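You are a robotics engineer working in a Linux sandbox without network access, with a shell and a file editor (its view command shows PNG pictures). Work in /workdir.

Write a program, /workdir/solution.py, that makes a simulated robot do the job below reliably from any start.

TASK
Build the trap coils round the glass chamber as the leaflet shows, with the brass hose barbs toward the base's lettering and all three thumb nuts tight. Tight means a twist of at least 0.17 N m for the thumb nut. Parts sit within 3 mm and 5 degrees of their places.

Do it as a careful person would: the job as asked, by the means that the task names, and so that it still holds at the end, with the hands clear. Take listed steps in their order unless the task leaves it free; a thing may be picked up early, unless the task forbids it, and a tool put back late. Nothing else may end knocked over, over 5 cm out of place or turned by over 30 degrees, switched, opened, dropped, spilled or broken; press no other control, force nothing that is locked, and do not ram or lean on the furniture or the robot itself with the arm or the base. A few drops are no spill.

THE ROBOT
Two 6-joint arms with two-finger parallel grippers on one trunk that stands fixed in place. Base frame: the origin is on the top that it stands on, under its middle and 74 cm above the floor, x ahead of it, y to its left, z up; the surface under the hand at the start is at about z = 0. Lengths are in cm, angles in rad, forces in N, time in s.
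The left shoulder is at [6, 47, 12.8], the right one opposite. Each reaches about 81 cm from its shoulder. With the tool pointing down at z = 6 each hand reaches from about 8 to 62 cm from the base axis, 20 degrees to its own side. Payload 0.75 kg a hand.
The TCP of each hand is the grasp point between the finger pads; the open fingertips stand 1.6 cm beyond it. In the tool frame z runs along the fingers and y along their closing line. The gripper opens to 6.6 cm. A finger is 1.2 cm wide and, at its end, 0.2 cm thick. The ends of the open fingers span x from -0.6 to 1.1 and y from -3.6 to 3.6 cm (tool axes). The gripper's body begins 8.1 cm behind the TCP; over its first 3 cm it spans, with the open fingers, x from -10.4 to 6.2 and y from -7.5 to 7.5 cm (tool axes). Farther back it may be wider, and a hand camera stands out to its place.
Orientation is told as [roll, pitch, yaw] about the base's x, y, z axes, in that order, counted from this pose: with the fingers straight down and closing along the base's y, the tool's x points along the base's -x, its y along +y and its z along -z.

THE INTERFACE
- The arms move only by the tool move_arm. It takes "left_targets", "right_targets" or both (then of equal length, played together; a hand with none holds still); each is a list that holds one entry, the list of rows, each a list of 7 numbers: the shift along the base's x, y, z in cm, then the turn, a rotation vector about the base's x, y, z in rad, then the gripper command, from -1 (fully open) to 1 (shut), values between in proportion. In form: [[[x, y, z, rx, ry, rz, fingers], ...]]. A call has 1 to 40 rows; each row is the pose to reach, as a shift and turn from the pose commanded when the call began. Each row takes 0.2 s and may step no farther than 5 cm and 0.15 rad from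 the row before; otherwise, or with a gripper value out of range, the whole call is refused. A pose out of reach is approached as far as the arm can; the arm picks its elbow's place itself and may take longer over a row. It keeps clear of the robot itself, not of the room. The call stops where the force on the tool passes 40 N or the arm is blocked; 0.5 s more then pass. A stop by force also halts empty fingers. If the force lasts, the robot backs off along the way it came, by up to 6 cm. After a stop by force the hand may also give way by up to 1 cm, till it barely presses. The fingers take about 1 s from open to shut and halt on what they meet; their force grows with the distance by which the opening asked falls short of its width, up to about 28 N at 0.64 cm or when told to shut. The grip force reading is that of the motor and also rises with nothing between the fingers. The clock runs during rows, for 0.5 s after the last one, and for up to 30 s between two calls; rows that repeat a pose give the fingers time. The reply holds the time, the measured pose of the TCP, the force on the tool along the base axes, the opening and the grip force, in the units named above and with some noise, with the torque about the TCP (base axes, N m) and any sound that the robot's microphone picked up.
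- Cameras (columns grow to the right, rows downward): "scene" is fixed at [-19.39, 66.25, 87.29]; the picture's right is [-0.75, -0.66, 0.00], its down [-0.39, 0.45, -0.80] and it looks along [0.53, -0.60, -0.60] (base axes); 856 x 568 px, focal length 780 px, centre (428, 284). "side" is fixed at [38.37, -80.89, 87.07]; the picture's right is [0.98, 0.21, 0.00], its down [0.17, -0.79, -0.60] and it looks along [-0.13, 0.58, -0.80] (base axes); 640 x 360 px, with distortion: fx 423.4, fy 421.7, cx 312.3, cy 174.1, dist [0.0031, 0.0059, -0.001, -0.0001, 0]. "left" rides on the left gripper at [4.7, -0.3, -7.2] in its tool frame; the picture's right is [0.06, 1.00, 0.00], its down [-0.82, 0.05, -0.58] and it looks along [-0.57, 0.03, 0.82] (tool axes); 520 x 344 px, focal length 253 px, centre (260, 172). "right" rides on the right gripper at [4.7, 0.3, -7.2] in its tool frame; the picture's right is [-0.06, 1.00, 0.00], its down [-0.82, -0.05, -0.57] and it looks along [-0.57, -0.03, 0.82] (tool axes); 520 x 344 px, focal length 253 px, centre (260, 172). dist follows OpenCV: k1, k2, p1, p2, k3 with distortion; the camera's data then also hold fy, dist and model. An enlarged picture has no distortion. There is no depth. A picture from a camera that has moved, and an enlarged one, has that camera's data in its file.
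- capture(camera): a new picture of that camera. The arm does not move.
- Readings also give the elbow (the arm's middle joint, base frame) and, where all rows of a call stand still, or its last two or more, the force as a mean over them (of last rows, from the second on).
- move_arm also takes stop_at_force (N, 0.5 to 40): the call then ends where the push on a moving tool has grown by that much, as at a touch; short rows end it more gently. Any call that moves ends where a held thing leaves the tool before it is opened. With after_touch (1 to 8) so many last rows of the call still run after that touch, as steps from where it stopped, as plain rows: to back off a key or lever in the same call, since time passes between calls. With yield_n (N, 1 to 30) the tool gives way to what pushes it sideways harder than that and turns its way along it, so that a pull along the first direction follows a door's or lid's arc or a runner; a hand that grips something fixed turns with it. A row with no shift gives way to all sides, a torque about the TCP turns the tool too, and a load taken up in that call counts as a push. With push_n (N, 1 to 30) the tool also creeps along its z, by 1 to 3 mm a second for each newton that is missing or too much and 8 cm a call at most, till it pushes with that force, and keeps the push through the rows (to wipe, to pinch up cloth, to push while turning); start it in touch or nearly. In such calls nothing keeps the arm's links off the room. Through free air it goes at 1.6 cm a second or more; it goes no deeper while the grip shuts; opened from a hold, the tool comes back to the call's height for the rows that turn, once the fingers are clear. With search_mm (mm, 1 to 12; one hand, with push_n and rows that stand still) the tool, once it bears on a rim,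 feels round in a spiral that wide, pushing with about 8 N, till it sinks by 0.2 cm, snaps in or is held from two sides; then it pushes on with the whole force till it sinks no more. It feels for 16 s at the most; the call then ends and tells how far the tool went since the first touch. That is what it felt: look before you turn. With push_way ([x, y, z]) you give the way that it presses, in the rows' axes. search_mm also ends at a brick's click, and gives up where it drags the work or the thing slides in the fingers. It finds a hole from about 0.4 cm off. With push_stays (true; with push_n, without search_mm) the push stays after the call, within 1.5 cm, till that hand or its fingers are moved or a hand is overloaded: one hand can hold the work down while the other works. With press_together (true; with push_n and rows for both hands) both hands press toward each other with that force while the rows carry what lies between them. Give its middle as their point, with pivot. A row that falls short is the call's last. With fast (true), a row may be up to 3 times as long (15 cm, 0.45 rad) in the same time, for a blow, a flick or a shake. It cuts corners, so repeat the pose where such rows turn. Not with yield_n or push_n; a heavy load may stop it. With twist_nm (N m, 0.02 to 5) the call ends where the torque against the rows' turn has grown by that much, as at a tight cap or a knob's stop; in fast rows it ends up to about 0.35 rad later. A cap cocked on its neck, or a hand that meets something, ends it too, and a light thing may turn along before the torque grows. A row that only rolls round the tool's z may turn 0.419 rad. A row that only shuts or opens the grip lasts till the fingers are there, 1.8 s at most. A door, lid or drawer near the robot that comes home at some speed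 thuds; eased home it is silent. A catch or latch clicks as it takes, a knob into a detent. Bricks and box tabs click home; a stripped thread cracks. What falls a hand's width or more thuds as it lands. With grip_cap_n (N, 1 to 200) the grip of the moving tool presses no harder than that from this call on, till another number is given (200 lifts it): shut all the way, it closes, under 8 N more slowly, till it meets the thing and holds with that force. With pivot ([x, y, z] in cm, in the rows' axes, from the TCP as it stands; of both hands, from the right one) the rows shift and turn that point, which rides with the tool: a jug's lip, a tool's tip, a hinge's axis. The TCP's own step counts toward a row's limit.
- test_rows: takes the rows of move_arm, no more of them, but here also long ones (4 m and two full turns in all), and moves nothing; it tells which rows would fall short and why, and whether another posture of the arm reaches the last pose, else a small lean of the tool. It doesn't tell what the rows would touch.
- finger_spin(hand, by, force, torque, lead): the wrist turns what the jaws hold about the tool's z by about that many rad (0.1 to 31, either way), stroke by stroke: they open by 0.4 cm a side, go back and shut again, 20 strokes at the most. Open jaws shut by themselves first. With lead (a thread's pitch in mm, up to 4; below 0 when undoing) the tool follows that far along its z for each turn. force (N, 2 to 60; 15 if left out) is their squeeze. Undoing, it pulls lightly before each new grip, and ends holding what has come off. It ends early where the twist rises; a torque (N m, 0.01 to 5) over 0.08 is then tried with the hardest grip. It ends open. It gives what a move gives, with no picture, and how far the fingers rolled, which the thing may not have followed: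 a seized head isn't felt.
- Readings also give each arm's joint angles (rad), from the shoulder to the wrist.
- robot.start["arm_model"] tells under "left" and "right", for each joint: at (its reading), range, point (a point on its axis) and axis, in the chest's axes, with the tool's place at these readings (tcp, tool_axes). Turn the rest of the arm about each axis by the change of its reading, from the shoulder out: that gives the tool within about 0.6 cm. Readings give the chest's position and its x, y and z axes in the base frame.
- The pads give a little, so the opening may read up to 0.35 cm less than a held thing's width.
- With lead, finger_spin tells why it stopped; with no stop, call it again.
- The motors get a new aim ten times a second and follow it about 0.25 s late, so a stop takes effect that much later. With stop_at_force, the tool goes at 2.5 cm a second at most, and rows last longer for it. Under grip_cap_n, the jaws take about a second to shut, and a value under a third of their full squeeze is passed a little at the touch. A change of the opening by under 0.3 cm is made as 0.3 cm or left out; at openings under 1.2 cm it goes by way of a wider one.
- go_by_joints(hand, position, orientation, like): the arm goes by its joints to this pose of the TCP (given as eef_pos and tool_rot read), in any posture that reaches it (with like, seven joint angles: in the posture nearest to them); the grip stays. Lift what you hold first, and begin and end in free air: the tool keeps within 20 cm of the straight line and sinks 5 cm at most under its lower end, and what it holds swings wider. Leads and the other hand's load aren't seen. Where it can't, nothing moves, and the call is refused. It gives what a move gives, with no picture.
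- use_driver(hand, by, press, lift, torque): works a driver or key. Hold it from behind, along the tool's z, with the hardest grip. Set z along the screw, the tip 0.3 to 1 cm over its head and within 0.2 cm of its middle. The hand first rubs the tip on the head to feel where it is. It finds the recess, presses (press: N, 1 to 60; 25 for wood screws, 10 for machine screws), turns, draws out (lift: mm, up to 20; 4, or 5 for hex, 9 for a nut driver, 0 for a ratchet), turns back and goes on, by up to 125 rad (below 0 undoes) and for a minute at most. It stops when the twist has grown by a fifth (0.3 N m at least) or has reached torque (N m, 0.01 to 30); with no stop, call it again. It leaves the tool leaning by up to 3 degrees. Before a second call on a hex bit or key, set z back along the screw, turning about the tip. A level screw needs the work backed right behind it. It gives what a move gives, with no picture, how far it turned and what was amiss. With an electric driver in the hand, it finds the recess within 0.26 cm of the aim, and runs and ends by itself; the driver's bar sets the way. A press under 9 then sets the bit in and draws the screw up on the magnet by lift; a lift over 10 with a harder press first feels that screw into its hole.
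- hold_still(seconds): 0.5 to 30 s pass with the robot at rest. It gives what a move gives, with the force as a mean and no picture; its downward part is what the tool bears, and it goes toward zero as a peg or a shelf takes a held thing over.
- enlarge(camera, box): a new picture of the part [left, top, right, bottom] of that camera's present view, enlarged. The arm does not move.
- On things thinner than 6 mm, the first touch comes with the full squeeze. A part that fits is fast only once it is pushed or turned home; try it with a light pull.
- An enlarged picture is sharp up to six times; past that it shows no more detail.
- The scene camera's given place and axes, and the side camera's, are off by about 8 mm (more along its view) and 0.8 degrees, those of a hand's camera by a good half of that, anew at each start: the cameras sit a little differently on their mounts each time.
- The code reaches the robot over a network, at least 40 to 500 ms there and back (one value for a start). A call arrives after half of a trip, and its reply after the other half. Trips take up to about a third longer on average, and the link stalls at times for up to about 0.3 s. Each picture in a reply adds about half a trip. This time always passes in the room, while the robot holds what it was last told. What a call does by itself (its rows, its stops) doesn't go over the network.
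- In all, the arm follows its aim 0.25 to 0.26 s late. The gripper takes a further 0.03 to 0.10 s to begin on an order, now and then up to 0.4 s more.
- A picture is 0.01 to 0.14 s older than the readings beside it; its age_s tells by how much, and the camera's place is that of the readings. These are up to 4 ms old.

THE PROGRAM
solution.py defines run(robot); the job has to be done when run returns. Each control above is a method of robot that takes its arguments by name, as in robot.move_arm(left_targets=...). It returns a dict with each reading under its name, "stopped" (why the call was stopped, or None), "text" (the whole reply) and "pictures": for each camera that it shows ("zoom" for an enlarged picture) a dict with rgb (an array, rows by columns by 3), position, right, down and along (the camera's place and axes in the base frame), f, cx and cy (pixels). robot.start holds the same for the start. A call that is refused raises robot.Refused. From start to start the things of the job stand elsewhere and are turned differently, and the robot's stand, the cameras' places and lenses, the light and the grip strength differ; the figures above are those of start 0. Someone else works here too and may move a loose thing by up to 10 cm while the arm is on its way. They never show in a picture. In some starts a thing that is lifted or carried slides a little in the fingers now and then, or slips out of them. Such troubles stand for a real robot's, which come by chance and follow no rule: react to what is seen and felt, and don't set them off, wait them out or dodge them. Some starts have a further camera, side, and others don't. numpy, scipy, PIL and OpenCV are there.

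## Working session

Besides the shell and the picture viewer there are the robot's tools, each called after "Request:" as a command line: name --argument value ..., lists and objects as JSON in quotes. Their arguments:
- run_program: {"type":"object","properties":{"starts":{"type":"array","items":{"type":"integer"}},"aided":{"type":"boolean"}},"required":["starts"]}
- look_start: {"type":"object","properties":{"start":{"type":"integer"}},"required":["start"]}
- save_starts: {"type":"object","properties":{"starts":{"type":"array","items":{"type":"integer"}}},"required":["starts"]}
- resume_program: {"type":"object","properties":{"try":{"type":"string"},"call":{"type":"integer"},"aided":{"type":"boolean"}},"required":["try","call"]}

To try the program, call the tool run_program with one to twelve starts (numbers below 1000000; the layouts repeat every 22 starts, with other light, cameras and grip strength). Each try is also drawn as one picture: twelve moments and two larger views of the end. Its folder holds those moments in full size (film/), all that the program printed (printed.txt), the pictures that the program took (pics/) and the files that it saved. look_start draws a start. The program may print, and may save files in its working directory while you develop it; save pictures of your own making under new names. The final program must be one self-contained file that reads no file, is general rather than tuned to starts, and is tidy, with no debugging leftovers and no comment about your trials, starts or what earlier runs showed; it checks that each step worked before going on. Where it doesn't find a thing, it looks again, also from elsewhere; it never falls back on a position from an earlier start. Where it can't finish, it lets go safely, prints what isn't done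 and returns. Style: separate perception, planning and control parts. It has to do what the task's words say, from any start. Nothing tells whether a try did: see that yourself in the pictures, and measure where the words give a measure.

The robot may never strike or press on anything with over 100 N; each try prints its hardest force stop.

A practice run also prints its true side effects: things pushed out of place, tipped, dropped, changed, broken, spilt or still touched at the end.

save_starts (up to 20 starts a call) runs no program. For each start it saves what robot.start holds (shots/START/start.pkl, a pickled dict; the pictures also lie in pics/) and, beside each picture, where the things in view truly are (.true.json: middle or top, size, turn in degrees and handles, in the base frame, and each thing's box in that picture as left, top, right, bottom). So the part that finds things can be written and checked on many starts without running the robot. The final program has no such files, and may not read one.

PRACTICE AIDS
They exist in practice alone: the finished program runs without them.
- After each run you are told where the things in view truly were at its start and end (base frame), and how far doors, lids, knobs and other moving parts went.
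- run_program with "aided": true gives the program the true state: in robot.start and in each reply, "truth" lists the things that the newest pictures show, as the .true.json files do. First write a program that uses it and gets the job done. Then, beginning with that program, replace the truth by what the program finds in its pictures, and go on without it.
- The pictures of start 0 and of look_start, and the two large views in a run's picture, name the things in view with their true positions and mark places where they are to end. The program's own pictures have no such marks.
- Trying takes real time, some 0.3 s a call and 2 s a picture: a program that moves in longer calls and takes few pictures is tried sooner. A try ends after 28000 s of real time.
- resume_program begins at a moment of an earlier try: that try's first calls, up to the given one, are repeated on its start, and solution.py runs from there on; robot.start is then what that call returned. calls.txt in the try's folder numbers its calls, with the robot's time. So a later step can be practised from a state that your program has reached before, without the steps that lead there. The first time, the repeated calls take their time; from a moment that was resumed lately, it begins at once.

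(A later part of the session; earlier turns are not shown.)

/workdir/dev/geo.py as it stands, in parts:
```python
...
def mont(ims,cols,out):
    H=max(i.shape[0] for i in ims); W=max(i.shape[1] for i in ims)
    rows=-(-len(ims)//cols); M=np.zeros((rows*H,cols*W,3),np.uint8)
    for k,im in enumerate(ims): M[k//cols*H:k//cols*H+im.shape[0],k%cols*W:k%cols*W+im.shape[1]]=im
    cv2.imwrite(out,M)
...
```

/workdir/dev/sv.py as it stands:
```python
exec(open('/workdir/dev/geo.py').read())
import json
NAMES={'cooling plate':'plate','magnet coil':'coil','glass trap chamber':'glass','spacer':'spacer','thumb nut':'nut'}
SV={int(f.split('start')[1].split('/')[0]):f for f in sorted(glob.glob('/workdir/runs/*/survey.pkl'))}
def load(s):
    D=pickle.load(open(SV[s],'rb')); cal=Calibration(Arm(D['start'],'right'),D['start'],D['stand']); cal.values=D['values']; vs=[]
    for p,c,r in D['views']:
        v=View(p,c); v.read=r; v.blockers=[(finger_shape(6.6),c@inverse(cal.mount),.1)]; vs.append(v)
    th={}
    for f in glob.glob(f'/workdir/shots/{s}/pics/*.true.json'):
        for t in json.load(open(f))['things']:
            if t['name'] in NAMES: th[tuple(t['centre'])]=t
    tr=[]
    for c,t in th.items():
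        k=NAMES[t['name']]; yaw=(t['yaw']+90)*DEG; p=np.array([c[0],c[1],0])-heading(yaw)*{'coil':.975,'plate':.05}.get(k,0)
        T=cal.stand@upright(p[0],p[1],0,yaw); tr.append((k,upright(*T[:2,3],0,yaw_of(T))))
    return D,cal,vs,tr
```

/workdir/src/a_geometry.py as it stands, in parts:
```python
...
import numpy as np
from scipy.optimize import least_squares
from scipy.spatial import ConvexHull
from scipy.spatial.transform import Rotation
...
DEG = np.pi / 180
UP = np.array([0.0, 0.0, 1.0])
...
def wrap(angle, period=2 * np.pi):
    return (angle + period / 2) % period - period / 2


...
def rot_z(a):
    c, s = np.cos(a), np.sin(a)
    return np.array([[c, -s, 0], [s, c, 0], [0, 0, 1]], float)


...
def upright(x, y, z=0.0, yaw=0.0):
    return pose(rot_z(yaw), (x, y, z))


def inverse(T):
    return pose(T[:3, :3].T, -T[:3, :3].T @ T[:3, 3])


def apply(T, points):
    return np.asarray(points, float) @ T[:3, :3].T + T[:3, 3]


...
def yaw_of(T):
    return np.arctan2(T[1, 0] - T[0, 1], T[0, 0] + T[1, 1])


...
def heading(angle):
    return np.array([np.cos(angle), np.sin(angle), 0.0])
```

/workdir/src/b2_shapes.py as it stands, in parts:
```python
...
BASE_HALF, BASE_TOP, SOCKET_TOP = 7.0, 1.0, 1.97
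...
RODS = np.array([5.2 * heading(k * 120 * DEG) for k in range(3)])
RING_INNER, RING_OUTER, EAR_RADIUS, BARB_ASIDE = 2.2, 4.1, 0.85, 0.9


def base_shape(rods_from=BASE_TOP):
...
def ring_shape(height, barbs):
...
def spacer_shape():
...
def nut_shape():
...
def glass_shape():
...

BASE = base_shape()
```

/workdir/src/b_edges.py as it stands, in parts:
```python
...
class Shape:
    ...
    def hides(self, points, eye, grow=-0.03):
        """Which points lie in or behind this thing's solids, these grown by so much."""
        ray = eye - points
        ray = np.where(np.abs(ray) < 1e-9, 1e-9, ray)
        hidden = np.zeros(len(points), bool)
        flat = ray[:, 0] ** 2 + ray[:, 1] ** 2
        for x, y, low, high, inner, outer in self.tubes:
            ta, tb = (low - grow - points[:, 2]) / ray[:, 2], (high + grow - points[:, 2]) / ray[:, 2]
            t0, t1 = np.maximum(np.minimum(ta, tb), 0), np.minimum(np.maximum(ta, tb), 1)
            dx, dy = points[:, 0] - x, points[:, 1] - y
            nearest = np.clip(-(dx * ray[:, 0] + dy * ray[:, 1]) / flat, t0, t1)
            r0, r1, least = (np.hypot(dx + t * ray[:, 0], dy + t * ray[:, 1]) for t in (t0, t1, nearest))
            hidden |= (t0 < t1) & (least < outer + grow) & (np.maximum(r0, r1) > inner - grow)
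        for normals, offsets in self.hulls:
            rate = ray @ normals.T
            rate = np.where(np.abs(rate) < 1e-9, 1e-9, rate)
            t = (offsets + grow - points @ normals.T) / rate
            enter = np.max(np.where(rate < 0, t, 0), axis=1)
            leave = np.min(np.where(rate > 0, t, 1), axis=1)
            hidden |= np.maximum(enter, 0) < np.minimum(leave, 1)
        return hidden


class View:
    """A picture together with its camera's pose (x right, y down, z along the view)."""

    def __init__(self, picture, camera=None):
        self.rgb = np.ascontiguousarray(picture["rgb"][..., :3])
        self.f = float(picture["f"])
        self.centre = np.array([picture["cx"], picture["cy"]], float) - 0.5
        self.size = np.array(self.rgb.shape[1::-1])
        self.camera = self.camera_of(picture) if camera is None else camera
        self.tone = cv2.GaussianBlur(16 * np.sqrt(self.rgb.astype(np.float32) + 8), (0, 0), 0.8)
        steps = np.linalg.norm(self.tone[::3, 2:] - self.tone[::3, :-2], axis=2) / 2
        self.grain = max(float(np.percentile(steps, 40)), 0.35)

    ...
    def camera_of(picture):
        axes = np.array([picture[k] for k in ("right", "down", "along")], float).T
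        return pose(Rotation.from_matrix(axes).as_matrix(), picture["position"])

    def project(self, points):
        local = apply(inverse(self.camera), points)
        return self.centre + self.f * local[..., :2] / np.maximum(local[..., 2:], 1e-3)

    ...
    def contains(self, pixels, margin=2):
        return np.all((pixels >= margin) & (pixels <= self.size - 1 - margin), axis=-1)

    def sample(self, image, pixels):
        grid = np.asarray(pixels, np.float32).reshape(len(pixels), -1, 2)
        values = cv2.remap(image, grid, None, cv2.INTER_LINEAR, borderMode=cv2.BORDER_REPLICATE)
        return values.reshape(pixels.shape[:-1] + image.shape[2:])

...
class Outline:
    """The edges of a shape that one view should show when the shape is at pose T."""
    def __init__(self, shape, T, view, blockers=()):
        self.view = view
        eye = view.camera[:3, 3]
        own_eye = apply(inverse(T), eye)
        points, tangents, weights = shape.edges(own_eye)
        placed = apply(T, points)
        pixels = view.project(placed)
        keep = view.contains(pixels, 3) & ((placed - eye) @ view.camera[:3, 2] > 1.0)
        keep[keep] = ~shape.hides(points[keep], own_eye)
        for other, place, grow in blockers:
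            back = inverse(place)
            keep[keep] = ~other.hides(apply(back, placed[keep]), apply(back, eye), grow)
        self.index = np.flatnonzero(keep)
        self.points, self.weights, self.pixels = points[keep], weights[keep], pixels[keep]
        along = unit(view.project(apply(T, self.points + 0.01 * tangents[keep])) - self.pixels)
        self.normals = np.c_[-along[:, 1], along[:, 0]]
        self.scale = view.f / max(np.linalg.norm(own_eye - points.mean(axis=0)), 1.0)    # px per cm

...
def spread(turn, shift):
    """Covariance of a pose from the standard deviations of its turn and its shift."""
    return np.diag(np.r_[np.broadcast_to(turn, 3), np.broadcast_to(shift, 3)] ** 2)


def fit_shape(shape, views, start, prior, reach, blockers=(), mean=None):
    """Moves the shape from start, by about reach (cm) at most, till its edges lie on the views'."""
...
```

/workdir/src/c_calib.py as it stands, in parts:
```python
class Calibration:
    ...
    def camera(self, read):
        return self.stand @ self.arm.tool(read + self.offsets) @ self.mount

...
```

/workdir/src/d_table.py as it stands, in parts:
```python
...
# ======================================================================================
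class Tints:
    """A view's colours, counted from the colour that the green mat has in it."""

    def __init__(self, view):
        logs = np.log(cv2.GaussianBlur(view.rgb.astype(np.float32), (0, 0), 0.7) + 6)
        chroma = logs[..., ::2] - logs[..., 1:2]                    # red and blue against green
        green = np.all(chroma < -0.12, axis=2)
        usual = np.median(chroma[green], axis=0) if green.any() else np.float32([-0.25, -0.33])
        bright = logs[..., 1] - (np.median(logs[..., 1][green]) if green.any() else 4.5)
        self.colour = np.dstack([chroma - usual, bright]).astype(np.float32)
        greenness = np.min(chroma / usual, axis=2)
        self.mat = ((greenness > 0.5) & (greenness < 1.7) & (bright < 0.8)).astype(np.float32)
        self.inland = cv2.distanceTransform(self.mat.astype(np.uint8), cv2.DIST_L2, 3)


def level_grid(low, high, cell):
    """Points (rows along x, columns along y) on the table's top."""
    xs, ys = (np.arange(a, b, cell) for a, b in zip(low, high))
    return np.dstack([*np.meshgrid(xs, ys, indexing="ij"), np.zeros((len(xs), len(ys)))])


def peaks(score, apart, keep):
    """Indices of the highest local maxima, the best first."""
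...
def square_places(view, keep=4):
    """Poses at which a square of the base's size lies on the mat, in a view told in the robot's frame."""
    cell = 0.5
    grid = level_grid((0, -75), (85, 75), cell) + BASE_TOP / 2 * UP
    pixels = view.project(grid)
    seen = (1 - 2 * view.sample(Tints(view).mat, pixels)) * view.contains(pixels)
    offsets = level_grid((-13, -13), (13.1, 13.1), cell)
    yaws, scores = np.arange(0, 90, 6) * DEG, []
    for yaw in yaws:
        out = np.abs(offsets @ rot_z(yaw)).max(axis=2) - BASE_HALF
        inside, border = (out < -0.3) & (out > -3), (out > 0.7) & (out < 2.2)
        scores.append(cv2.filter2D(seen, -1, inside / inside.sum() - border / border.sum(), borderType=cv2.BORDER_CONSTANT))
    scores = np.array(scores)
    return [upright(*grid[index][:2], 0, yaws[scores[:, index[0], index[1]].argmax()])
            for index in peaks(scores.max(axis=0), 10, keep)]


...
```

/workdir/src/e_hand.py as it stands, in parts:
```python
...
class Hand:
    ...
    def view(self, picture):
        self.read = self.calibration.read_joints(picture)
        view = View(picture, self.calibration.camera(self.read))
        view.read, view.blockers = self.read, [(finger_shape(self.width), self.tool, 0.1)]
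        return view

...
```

View /tmp/m.png

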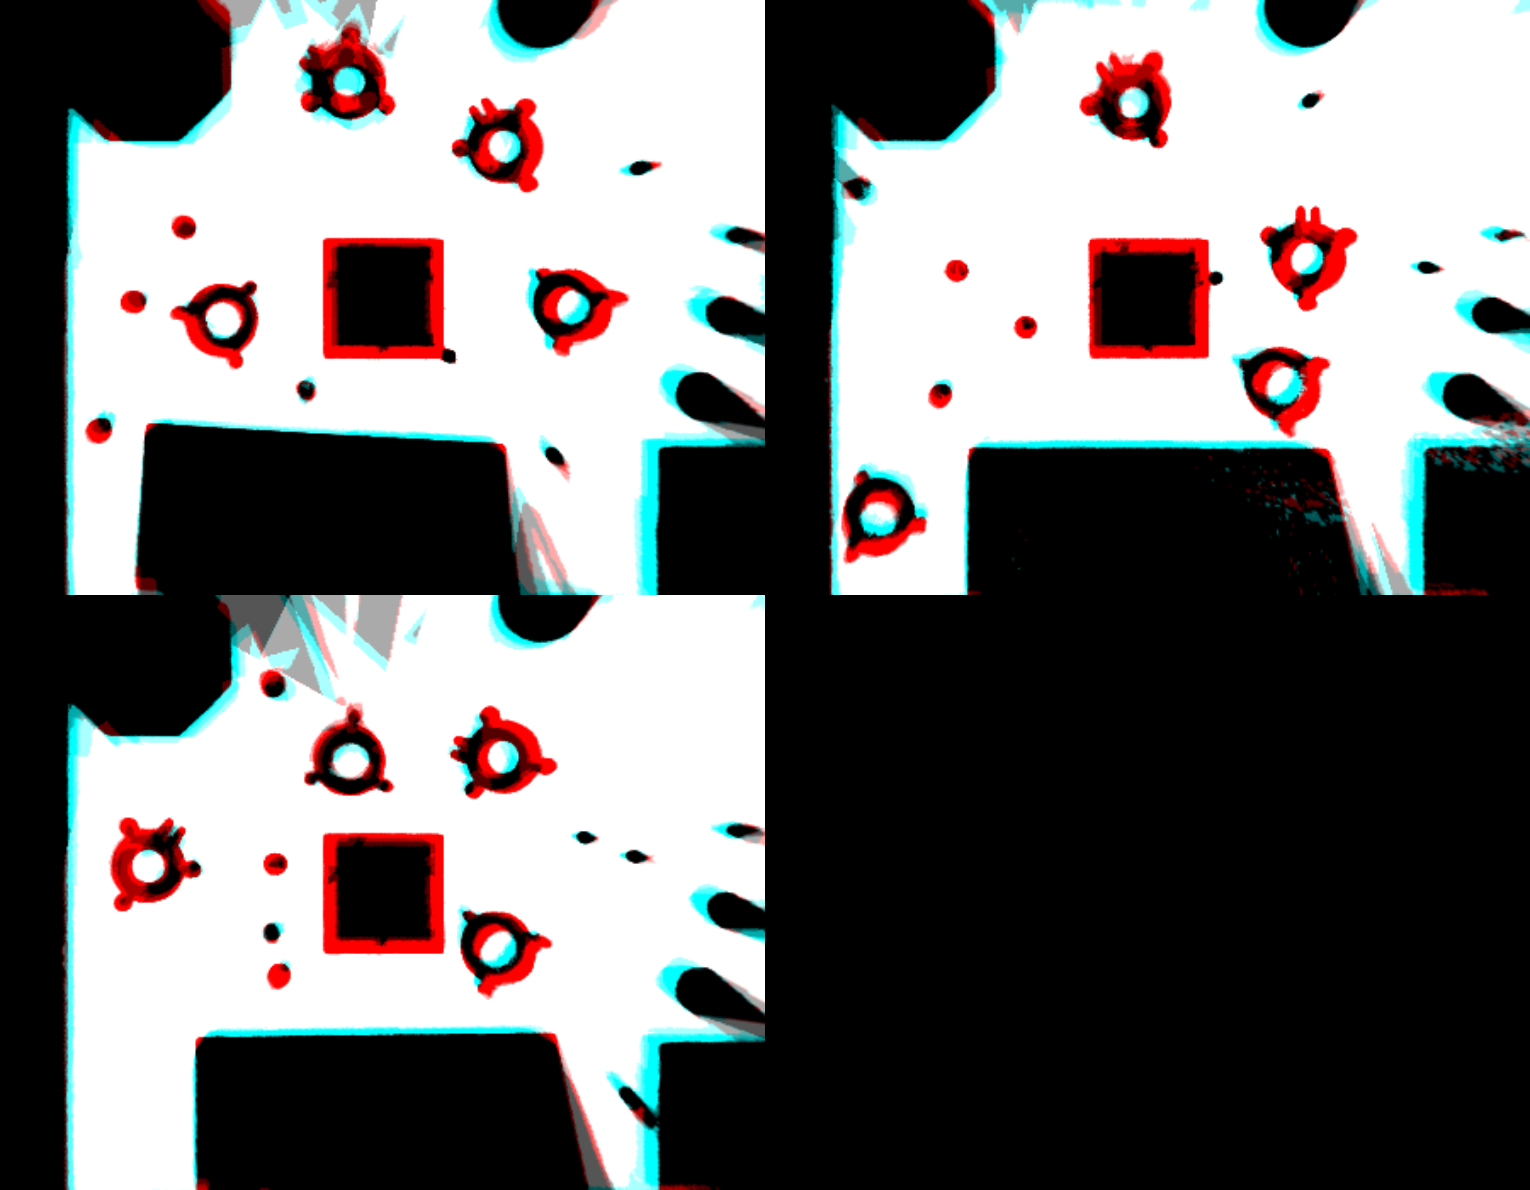

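```bash
cd /workdir; python3 - <<'E'
s=open('/workdir/src/d_table.py').read()
a=s.index('class Tints'); b=s.index('def level_grid')
s=s[:a]+'''class Mat:
    """Where a view shows the bare green mat, and where something blue."""

    def __init__(self, view):
        logs = np.log(cv2.GaussianBlur(view.rgb.astype(np.float32), (0, 0), 0.7) + 6)
        chroma = logs[..., ::2] - logs[..., 1:2]                    # red and blue against green
        green = np.all(chroma < -0.1, axis=2)
        for _ in range(3):
            usual = np.median(chroma[green], axis=0) if green.sum() > 200 else np.float32([-0.25, -0.33])
            green = np.all(np.abs(chroma - usual) < 0.1, axis=2)
        red, blue = np.moveaxis(chroma - usual, 2, 0)
        self.view = view
        self.bare = ((red > -0.2) & (red < 0.125) & (np.abs(blue) < 0.16)).astype(np.float32)
        self.blue = (blue > 0.55).astype(np.float32)
        self.inland = cv2.distanceTransform(self.bare.astype(np.uint8), cv2.DIST_L2, 3)

    def at(self, layer, points):
        """A layer's values where these points show; 0 for points out of view."""
        pixels = np.clip(self.view.project(points), -9, 9999)
        return self.view.sample(layer, pixels) * self.view.contains(pixels)

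    def free(self, points, margin):
        """Which points have bare mat behind them and for so many cm all round."""
        distance = np.linalg.norm(points - self.view.camera[:3, 3], axis=-1)
        return self.at(self.inland, points) > 1 + margin * self.view.f / distance


'''+s[b:]
s=s.replace('''    pixels = view.project(grid)
    seen = (1 - 2 * view.sample(Tints(view).mat, pixels)) * view.contains(pixels)
''','''    mat = Mat(view)
    seen = mat.at(1 - 2 * mat.bare, grid)
''')
s+='''

class Part:
    def __init__(self, kind, T, support=1.0):
        self.kind, self.T, self.support = kind, T, support


def on_table(T):
    return upright(T[0, 3], T[1, 3], 0, yaw_of(T))


def fit_standing(kind, views, start, reach):
    """Fits a part that stands on the table, about at the pose start."""
    prior = spread([0.004, 0.004, 0.08 if kind.ring else 0.001], [1.0, 1.0, 0.08])
    return fit_shape(kind.shape, views, start, prior, reach)


class Survey:
    """Carves away all space through which some view sees the mat; what is left may be solid."""

    REACH, CELL, CEILING = 66.0, 0.2, 29

    def __init__(self, views):
        self.mats = [Mat(view) for view in views]

    def heights(self):
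        """The grid's corner and, for each square cm, the height that things there have at most."""
        grid = level_grid((-self.REACH,) * 2, (self.REACH,) * 2, 1.0)
        heights = np.full(grid.shape[:2], float(self.CEILING))
        for level in (0, 1, 2, 3, 4.5, 6, 8, 10, 12, 14, 17, 20, 23, 26):
            for mat in self.mats:
                unknown = heights > level
                heights[unknown] = np.where(mat.free(grid[unknown][None] + level * UP, 0.4)[0], level, heights[unknown])
        return grid[0, 0], heights

    def solid(self, grid, level):
        """From 1, where no view sees the mat through a point at this level, to 0."""
        return 1 - np.clip(sum(mat.at(mat.bare, grid + level * UP) for mat in self.mats) / 2.5, 0, 1)

    def best_views(self, kind, T, count=4):
        """The views that show most of a part at this pose, and from nearest."""
        outlines = [Outline(kind.shape, T, mat.view) for mat in self.mats]
        worth = [len(o.points) ** 2 * o.scale * self.amid_mat(mat, kind, T) for o, mat in zip(outlines, self.mats)]
        return [self.mats[k].view for k in np.argsort(worth)[::-1][:count] if worth[k] > 0]

    @staticmethod
    def amid_mat(mat, kind, T):
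        around = apply(T, [[(kind.radius + 0.8) * heading(a) for a in np.arange(12) * 30 * DEG]])
        return float(mat.at(mat.bare, around).mean())

    def parts(self):
        """All loose parts of the kit that can be made out, the surest first."""
        grid = level_grid((-self.REACH,) * 2, (self.REACH,) * 2, self.CELL)
        low = self.solid(grid, 0.5)
        low[np.abs(grid).max(axis=2) < BASE_HALF + 0.1] = 0
        rings = self.rings(grid, low)
        for ring in rings:
            near = np.linalg.norm(grid - ring.T[:3, 3], axis=2) < 8
            low[near] *= ring.kind.shape.distance(apply(inverse(ring.T), grid[near] + 0.5 * UP)) > 0.15
        return sorted(rings + self.small_parts(grid, low), key=lambda part: -part.support)

    def share(self, image, inner, outer):
        """For each cell, the image's mean over a ring of these radii round it."""
        radius = np.linalg.norm(level_grid((-6, -6), (6.1, 6.1), self.CELL), axis=2)
        kernel = ((radius >= inner) & (radius <= outer)).astype(np.float32)
        return cv2.filter2D(image.astype(np.float32), -1, kernel / kernel.sum())

    def rings(self, grid, low):
        score = self.share(low, 2.4, 3.9) - 0.4 * self.share(low, 0, 1.8) - 0.8 * self.share(low, 4.4, 5.4)
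        found = []
        for index in peaks(score, 20, 8):
            if score[index] < 0.3:
                break
            turns = [upright(*grid[index][:2], 0, yaw) for yaw in np.arange(0, 360, 4) * DEG]
            ears = self.solid(np.array([apply(T, np.vstack([RODS, 1.1 * RODS])) for T in turns]), 0.6).mean(axis=1)
            barbs = self.solid(np.array([apply(T, BARBS) for T in turns]), 0.5).mean(axis=1)
            wall = np.array([apply(T, [[3.15, 0, 0.9]]) for T in turns])
            blue = sorted(mat.at(mat.blue, wall).mean() for mat in self.mats)[-2] > 0.4
            kind = PLATE if blue else COIL
            score_by_turn = gaussian_filter1d(ears + 0.6 * blue * barbs, 1.5, mode="wrap")
            start = turns[score_by_turn.argmax()]
            fit = fit_standing(kind, self.best_views(kind, start), start, 0.8)
            found.append(Part(kind, on_table(fit.T), fit.support))
        return [part for part in found if part.support > LEAST_SUPPORT]

    def small_parts(self, grid, low):
        high, found = self.solid(grid, 2.8), []
        slim = np.minimum(self.share(low, 0, 0.6), self.share(high, 0, 0.6)) - self.share(low, 1.1, 1.8)
        wide = self.share(low, 0, 1.1) - self.share(low, 1.6, 2.2)
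        for score, kinds in ((slim, [SPACER, GLASS]), (wide, [NUT, GLASS])):
            for index in peaks(score, 6, 16):
                for kind in kinds if score[index] > 0.25 else ():
                    start = upright(*grid[index][:2])
                    fit = fit_standing(kind, self.best_views(kind, start), start, 0.7)
                    found.append(Part(kind, upright(*fit.T[:2, 3]), fit.support))
        chosen = []
        for part in sorted(found, key=lambda part: -part.support):
            if part.support > LEAST_SUPPORT and all(np.linalg.norm(part.T[:3, 3] - other.T[:3, 3]) > 1.3 for other in chosen):
                chosen.append(part)
        return chosen
'''
open('/workdir/src/d_table.py','w').write(s)

s=open('/workdir/src/a_geometry.py').read()
s=s.replace("from scipy.optimize import least_squares\n","from scipy.ndimage import distance_transform_edt, gaussian_filter1d, map_coordinates\n")
open('/workdir/src/a_geometry.py','w').write(s)

s=open('/workdir/src/b_edges.py').read()
s=s.replace('''        return hidden

''','''        return hidden

    def distance(self, points):
        """About how far the points are from this thing's solids; less than 0 within them."""
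        least = np.full(len(points), np.inf)
        for x, y, low, high, inner, outer in self.tubes:
            radius = np.hypot(points[:, 0] - x, points[:, 1] - y)
            aside = np.maximum(radius - outer, inner - radius if inner else -outer)
            above = np.maximum(points[:, 2] - high, low - points[:, 2])
            least = np.minimum(least, np.where(np.minimum(aside, above) > 0, np.hypot(aside, above), np.maximum(aside, above)))
        for normals, offsets in self.hulls:
            least = np.minimum(least, np.max(points @ normals.T - offsets, axis=1))
        return least

''',1)
s=s.replace("        for other, place, grow in blockers:","        for other, place, grow in [*view.blockers, *blockers]:")
s=s.replace("        self.camera = self.camera_of(picture) if camera is None else camera\n","        self.camera = self.camera_of(picture) if camera is None else camera\n        self.blockers = []                    # (shape, pose, allowance) of what may stand in the way\n")
open('/workdir/src/b_edges.py','w').write(s)

s=open('/workdir/src/b2_shapes.py').read()
s=s.replace("RING_INNER, RING_OUTER, EAR_RADIUS, BARB_ASIDE = 2.2, 4.1, 0.85, 0.9","RING_INNER, RING_OUTER, EAR_RADIUS, BARB_ASIDE = 2.2, 4.1, 0.85, 0.9\nBARBS = np.array([(x, y, 0) for x in (-4.9, -5.5) for y in (-BARB_ASIDE, BARB_ASIDE)])")
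s=s.replace("BASE = base_shape()\n",'''class Kind:
    def __init__(self, name, shape, height, radius, ring=False):
        self.name, self.shape, self.height, self.radius, self.ring = name, shape, height, radius, ring


BASE = base_shape()
PLATE = Kind("cooling plate", ring_shape(1.0, barbs=True), 1.0, 6.05, ring=True)
COIL = Kind("coil", ring_shape(1.8, barbs=False), 1.8, 6.05, ring=True)
GLASS = Kind("glass chamber", glass_shape(), 7.0, 1.25)
SPACER = Kind("spacer", spacer_shape(), 3.6, 0.7)
NUT = Kind("thumb nut", nut_shape(), 1.3, 1.25)
LEAST_SUPPORT = 0.3
''')
open('/workdir/src/b2_shapes.py','w').write(s)
E
cat > dev/det.py <<'E'
exec(open('/workdir/dev/sv.py').read())
K={'plate':PLATE,'coil':COIL,'glass':GLASS,'spacer':SPACER,'nut':NUT}
for s in (map(int,sys.argv[1:]) if sys.argv[1:] else SV):
    D,cal,vs,tr=load(s); t=time.time(); sv=Survey(vs); ps=sv.parts(); t1=time.time()-t; o=[]; used=set()
    for k,T in tr:
        m=[p for p in ps if np.linalg.norm(p.T[:2,3]-T[:2,3])<1.5]
        if not m: o.append(f'MISS {k} {T[:2,3]}'); continue
        p=m[0]; used.add(id(p)); e=np.linalg.norm(p.T[:2,3]-T[:2,3])
        dy=wrap(yaw_of(p.T)-yaw_of(T),2*np.pi/(3 if k=='coil' else 1))/DEG
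        o.append(('' if p.kind is K[k] else 'WRONG ')+f'{k[0]}{p.support:.2f}/{e:.1f}'+(f'/{dy:.0f}' if p.kind.ring else ''))
    print(s,f'{t1:.1f}s',*o,'| extra',*[f'{p.kind.name[:3]}{p.support:.2f}{p.T[:2,3].round()}' for p in ps if id(p) not in used])
E
python3 dev/det.py
```

```text
16 6.1s p0.87/1.5/0 MISS coil [ 4.83 13.33] p0.88/1.4/-0 c0.89/1.4/-0 g0.80/1.4 MISS spacer [22.32 28.82] MISS spacer [-5.88 29.57] s0.88/1.5 n0.87/1.5 n0.93/1.4 n0.92/1.4 | extra coi0.88[ 6. 13.] spa0.86[-4. 30.] spa0.64[24. 29.] gla0.44[ 1. 64.] thu0.38[-7. 67.] spa0.38[-7. 41.] gla0.37[ 1. 67.] spa0.36[ 2. 39.] thu0.34[-4. 49.] gla0.31[ 3. 43.] spa0.31[ 18. -21.]
3 5.6s p0.88/1.2/1 c0.86/1.4/1 p0.87/0.9/1 c0.84/1.1/0 g0.68/1.0 s0.78/1.3 s0.69/1.5 MISS spacer [ 3.83 35.01] n0.84/1.2 n0.92/0.9 n0.84/0.9 | extra spa0.62[ 2. 36.] spa0.39[-7. 41.] spa0.36[ 2. 40.] thu0.34[-7. 66.] gla0.32[ 1. 65.] spa0.31[13. 36.] thu0.31[-3. 49.]
0 4.9s p0.88/0.7/0 c0.87/0.8/1 p0.86/0.9/0 c0.80/1.0/0 WRONG g0.66/0.9 s0.82/0.7 s0.79/0.8 s0.91/0.9 n0.84/1.2 n0.90/1.1 n0.83/1.3 | extra spa0.40[-7. 41.] spa0.39[ 2. 39.] thu0.38[-3. 49.] thu0.37[-7. 66.] gla0.31[ 1. 64.] gla0.30[ 3. 43.]
1 5.7s p0.81/0.5/-0 c0.91/0.6/0 p0.89/0.8/0 c0.81/0.7/1 g0.77/0.8 s0.97/0.7 s0.99/0.7 s0.94/0.6 n0.87/0.6 n0.87/0.9 n0.88/0.7 | extra thu0.45[-7. 67.] spa0.39[ 2. 66.] gla0.37[ 1. 65.] spa0.36[-7. 41.] gla0.36[ 1. 39.] thu0.34[-3. 49.] gla0.30[ 3. 43.]
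10 5.4s p0.83/1.0/-1 c0.91/1.1/-1 p0.88/0.6/-1 c0.83/0.9/-1 g0.67/1.1 MISS spacer [21.88 27.33] s0.81/1.4 s0.91/1.2 n0.87/0.9 n0.91/0.8 n0.86/1.0 | extra spa0.73[23. 26.] spa0.39[ 2. 39.] spa0.38[-7. 41.] thu0.36[-7. 66.] thu0.31[-3. 49.]
13 4.7s p0.86/0.3/-1 c0.79/0.5/-0 p0.86/0.5/-120 c0.88/0.5/-0 g0.61/0.4 s0.88/0.5 s0.84/0.3 s0.91/0.2 n0.88/0.4 n0.89/0.4 n0.88/0.4 | extra gla0.38[ 1. 40.] spa0.38[-7. 41.] thu0.35[-7. 66.] thu0.35[-3. 49.]
14 5.2s MISS plate [-16.76  17.36] MISS coil [ 6.47 18.64] p0.84/1.4/-2 MISS coil [  7.71 -26.16] MISS glass [ 19.02 -26.16] MISS spacer [-17.43   5.68] MISS spacer [-2.9  28.52] MISS spacer [-10.24  33.3 ] MISS nut [  3.3  -15.42] n0.84/0.9 n0.83/1.0 | extra spa0.86[-8. 32.] coi0.85[ 8. 17.] thu0.84[  4. -17.] coi0.82[  8. -28.] spa0.81[-16.   5.] coo0.80[-15.  17.] spa0.78[-1. 27.] gla0.75[ 20. -28.] thu0.38[-7. 66.] spa0.37[-7. 41.] spa0.36[ 2. 66.]
15 4.9s p0.84/0.3/0 c0.85/0.3/-0 p0.85/0.4/0 c0.81/0.5/0 g0.70/0.4 s0.91/0.3 s0.83/0.2 s0.81/0.4 n0.85/0.4 n0.84/0.4 n0.92/0.5 | extra spa0.46[ 2. 39.] thu0.39[-7. 66.] gla0.39[ 1. 67.] gla0.36[ 0. 65.] spa0.35[-7. 41.] thu0.34[-3. 49.]
19 5.0s p0.80/0.7/1 c0.88/0.9/1 p0.80/0.5/1 c0.71/0.8/0 g0.65/0.4 s0.85/0.7 s0.72/0.9 s0.87/0.7 n0.77/0.7 n0.89/0.5 n0.90/0.7 | extra spa0.45[ 1. 40.] thu0.42[-7. 66.] spa0.37[-7. 42.] spa0.34[ 2. 39.]
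2 4.9s p0.84/0.4/1 c0.85/0.5/1 p0.86/0.2/0 c0.83/0.5/1 g0.71/0.4 s0.77/0.5 s0.94/0.5 s0.70/0.6 n0.85/0.4 n0.84/0.5 n0.88/0.3 | extra thu0.37[-7. 66.] spa0.35[-7. 41.] gla0.33[ 1. 65.] gla0.31[ 2. 39.] thu0.31[-3. 49.] gla0.30[ 1. 67.]
```

```bash
cd /workdir; python3 - <<'E'
s=open('/workdir/dev/sv.py').read()
s+='''
def align(tr,ps):
    A=np.array([T[:2,3] for k,T in tr]); Bp=np.array([p.T[:2,3] for p in ps]); d=np.linalg.norm(A[:,None]-Bp[None],axis=2); j=d.argmin(1); ok=d.min(1)<3
    a,b=A[ok],Bp[j[ok]]; a0,b0=a-a.mean(0),b-b.mean(0); th=np.arctan2((a0[:,0]*b0[:,1]-a0[:,1]*b0[:,0]).sum(),(a0*b0).sum())
    M=upright(*(b.mean(0)-rot_z(th)[:2,:2]@a.mean(0)),0,th); return [(k,M@T) for k,T in tr]
K={'plate':PLATE,'coil':COIL,'glass':GLASS,'spacer':SPACER,'nut':NUT}
'''
open('/workdir/dev/sv.py','w').write(s)
s=open('/workdir/dev/det.py').read()
s=s.replace("o=[]; used","tr=align(tr,ps); o=[]; used").replace("{e:.1f}","{e:.2f}").replace("'WRONG ')","'WRONG '+p.kind.name)").replace("if id(p) not in used]","if id(p) not in used and p.support>.42]")
open('/workdir/dev/det.py','w').write(s)
E
cat > /tmp/t.py <<'E'
exec(open('/workdir/dev/sv.py').read())
ims=[]
for s in (0,13,19,10):
    D,cal,vs,tr=load(s); sv=Survey(vs); ps=sv.parts(); tr=align(tr,ps)
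    for k,T in tr:
        if k in('glass','nut','spacer'):
            print(s,k,[round(fit_standing(kd,sv.best_views(kd,T),T,.7).support,2) for kd in(GLASS,NUT,SPACER)],end=' ')
        if k=='glass':
            for v in sv.best_views(GLASS,T):
                c=v.project(apply(T,[0,0,3.5])); im=cv2.getRectSubPix(v.rgb,(90,90),tuple(map(float,c))); ims.append(cv2.resize(im[...,::-1],None,fx=3,fy=3,interpolation=cv2.INTER_CUBIC))
    print()
mont(ims,4,'/tmp/m.png')
E
python3 /tmp/t.py; python3 dev/det.py 0 14 16
```

```text
0 glass [np.float64(0.62), np.float64(0.65), np.float64(0.33)] 0 spacer [np.float64(0.18), np.float64(0.25), np.float64(0.82)] 0 spacer [np.float64(0.18), np.float64(0.24), np.float64(0.78)] 0 spacer [np.float64(0.17), np.float64(0.24), np.float64(0.92)] 0 nut [np.float64(0.29), np.float64(0.84), np.float64(0.19)] 0 nut [np.float64(0.31), np.float64(0.91), np.float64(0.15)] 0 nut [np.float64(0.27), np.float64(0.83), np.float64(0.21)] 
13 glass [np.float64(0.61), np.float64(0.47), np.float64(0.29)] 13 spacer [np.float64(0.19), np.float64(0.18), np.float64(0.88)] 13 spacer [np.float64(0.27), np.float64(0.32), np.float64(0.84)] 13 spacer [np.float64(0.19), np.float64(0.21), np.float64(0.91)] 13 nut [np.float64(0.34), np.float64(0.88), np.float64(0.11)] 13 nut [np.float64(0.31), np.float64(0.88), np.float64(0.21)] 13 nut [np.float64(0.29), np.float64(0.88), np.float64(0.1)] 
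19 glass [np.float64(0.66), np.float64(0.54), np.float64(0.12)] 19 spacer [np.float64(0.13), np.float64(0.15), np.float64(0.86)] 19 spacer [np.float64(0.21), np.float64(0.29), np.float64(0.79)] 19 spacer [np.float64(0.2), np.float64(0.31), np.float64(0.84)] 19 nut [np.float64(0.22), np.float64(0.77), np.float64(0.11)] 19 nut [np.float64(0.36), np.float64(0.94), np.float64(0.14)] 19 nut [np.float64(0.29), np.float64(0.9), np.float64(0.15)] 
10 glass [np.float64(0.66), np.float64(0.61), np.float64(0.25)] 10 spacer [np.float64(0.23), np.float64(0.19), np.float64(0.73)] 10 spacer [np.float64(0.23), np.float64(0.26), np.float64(0.81)] 10 spacer [np.float64(0.18), np.float64(0.25), np.float64(0.91)] 10 nut [np.float64(0.3), np.float64(0.87), np.float64(0.23)] 10 nut [np.float64(0.32), np.float64(0.91), np.float64(0.15)] 10 nut [np.float64(0.28), np.float64(0.86), np.float64(0.18)] 
0 5.0s p0.88/0.04/-0 c0.87/0.04/-0 p0.86/0.02/-0 c0.80/0.06/-0 WRONG thumb nutg0.66/0.02 s0.82/0.07 s0.79/0.03 s0.91/0.02 n0.84/0.02 n0.90/0.04 n0.83/0.02 | extra
14 4.5s p0.80/0.05/0 c0.85/0.03/-0 p0.84/0.05/0 c0.82/0.04/-0 g0.75/0.03 s0.81/0.05 s0.78/0.05 s0.86/0.04 n0.84/0.05 n0.84/0.10 n0.83/0.06 | extra
16 4.7s p0.87/0.04/0 c0.88/0.05/-0 p0.88/0.05/-0 c0.89/0.07/-0 g0.80/0.01 s0.64/0.16 s0.86/0.04 s0.88/0.04 n0.87/0.01 n0.93/0.05 n0.92/0.02 | extra gla0.44[ 1. 64.]
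```

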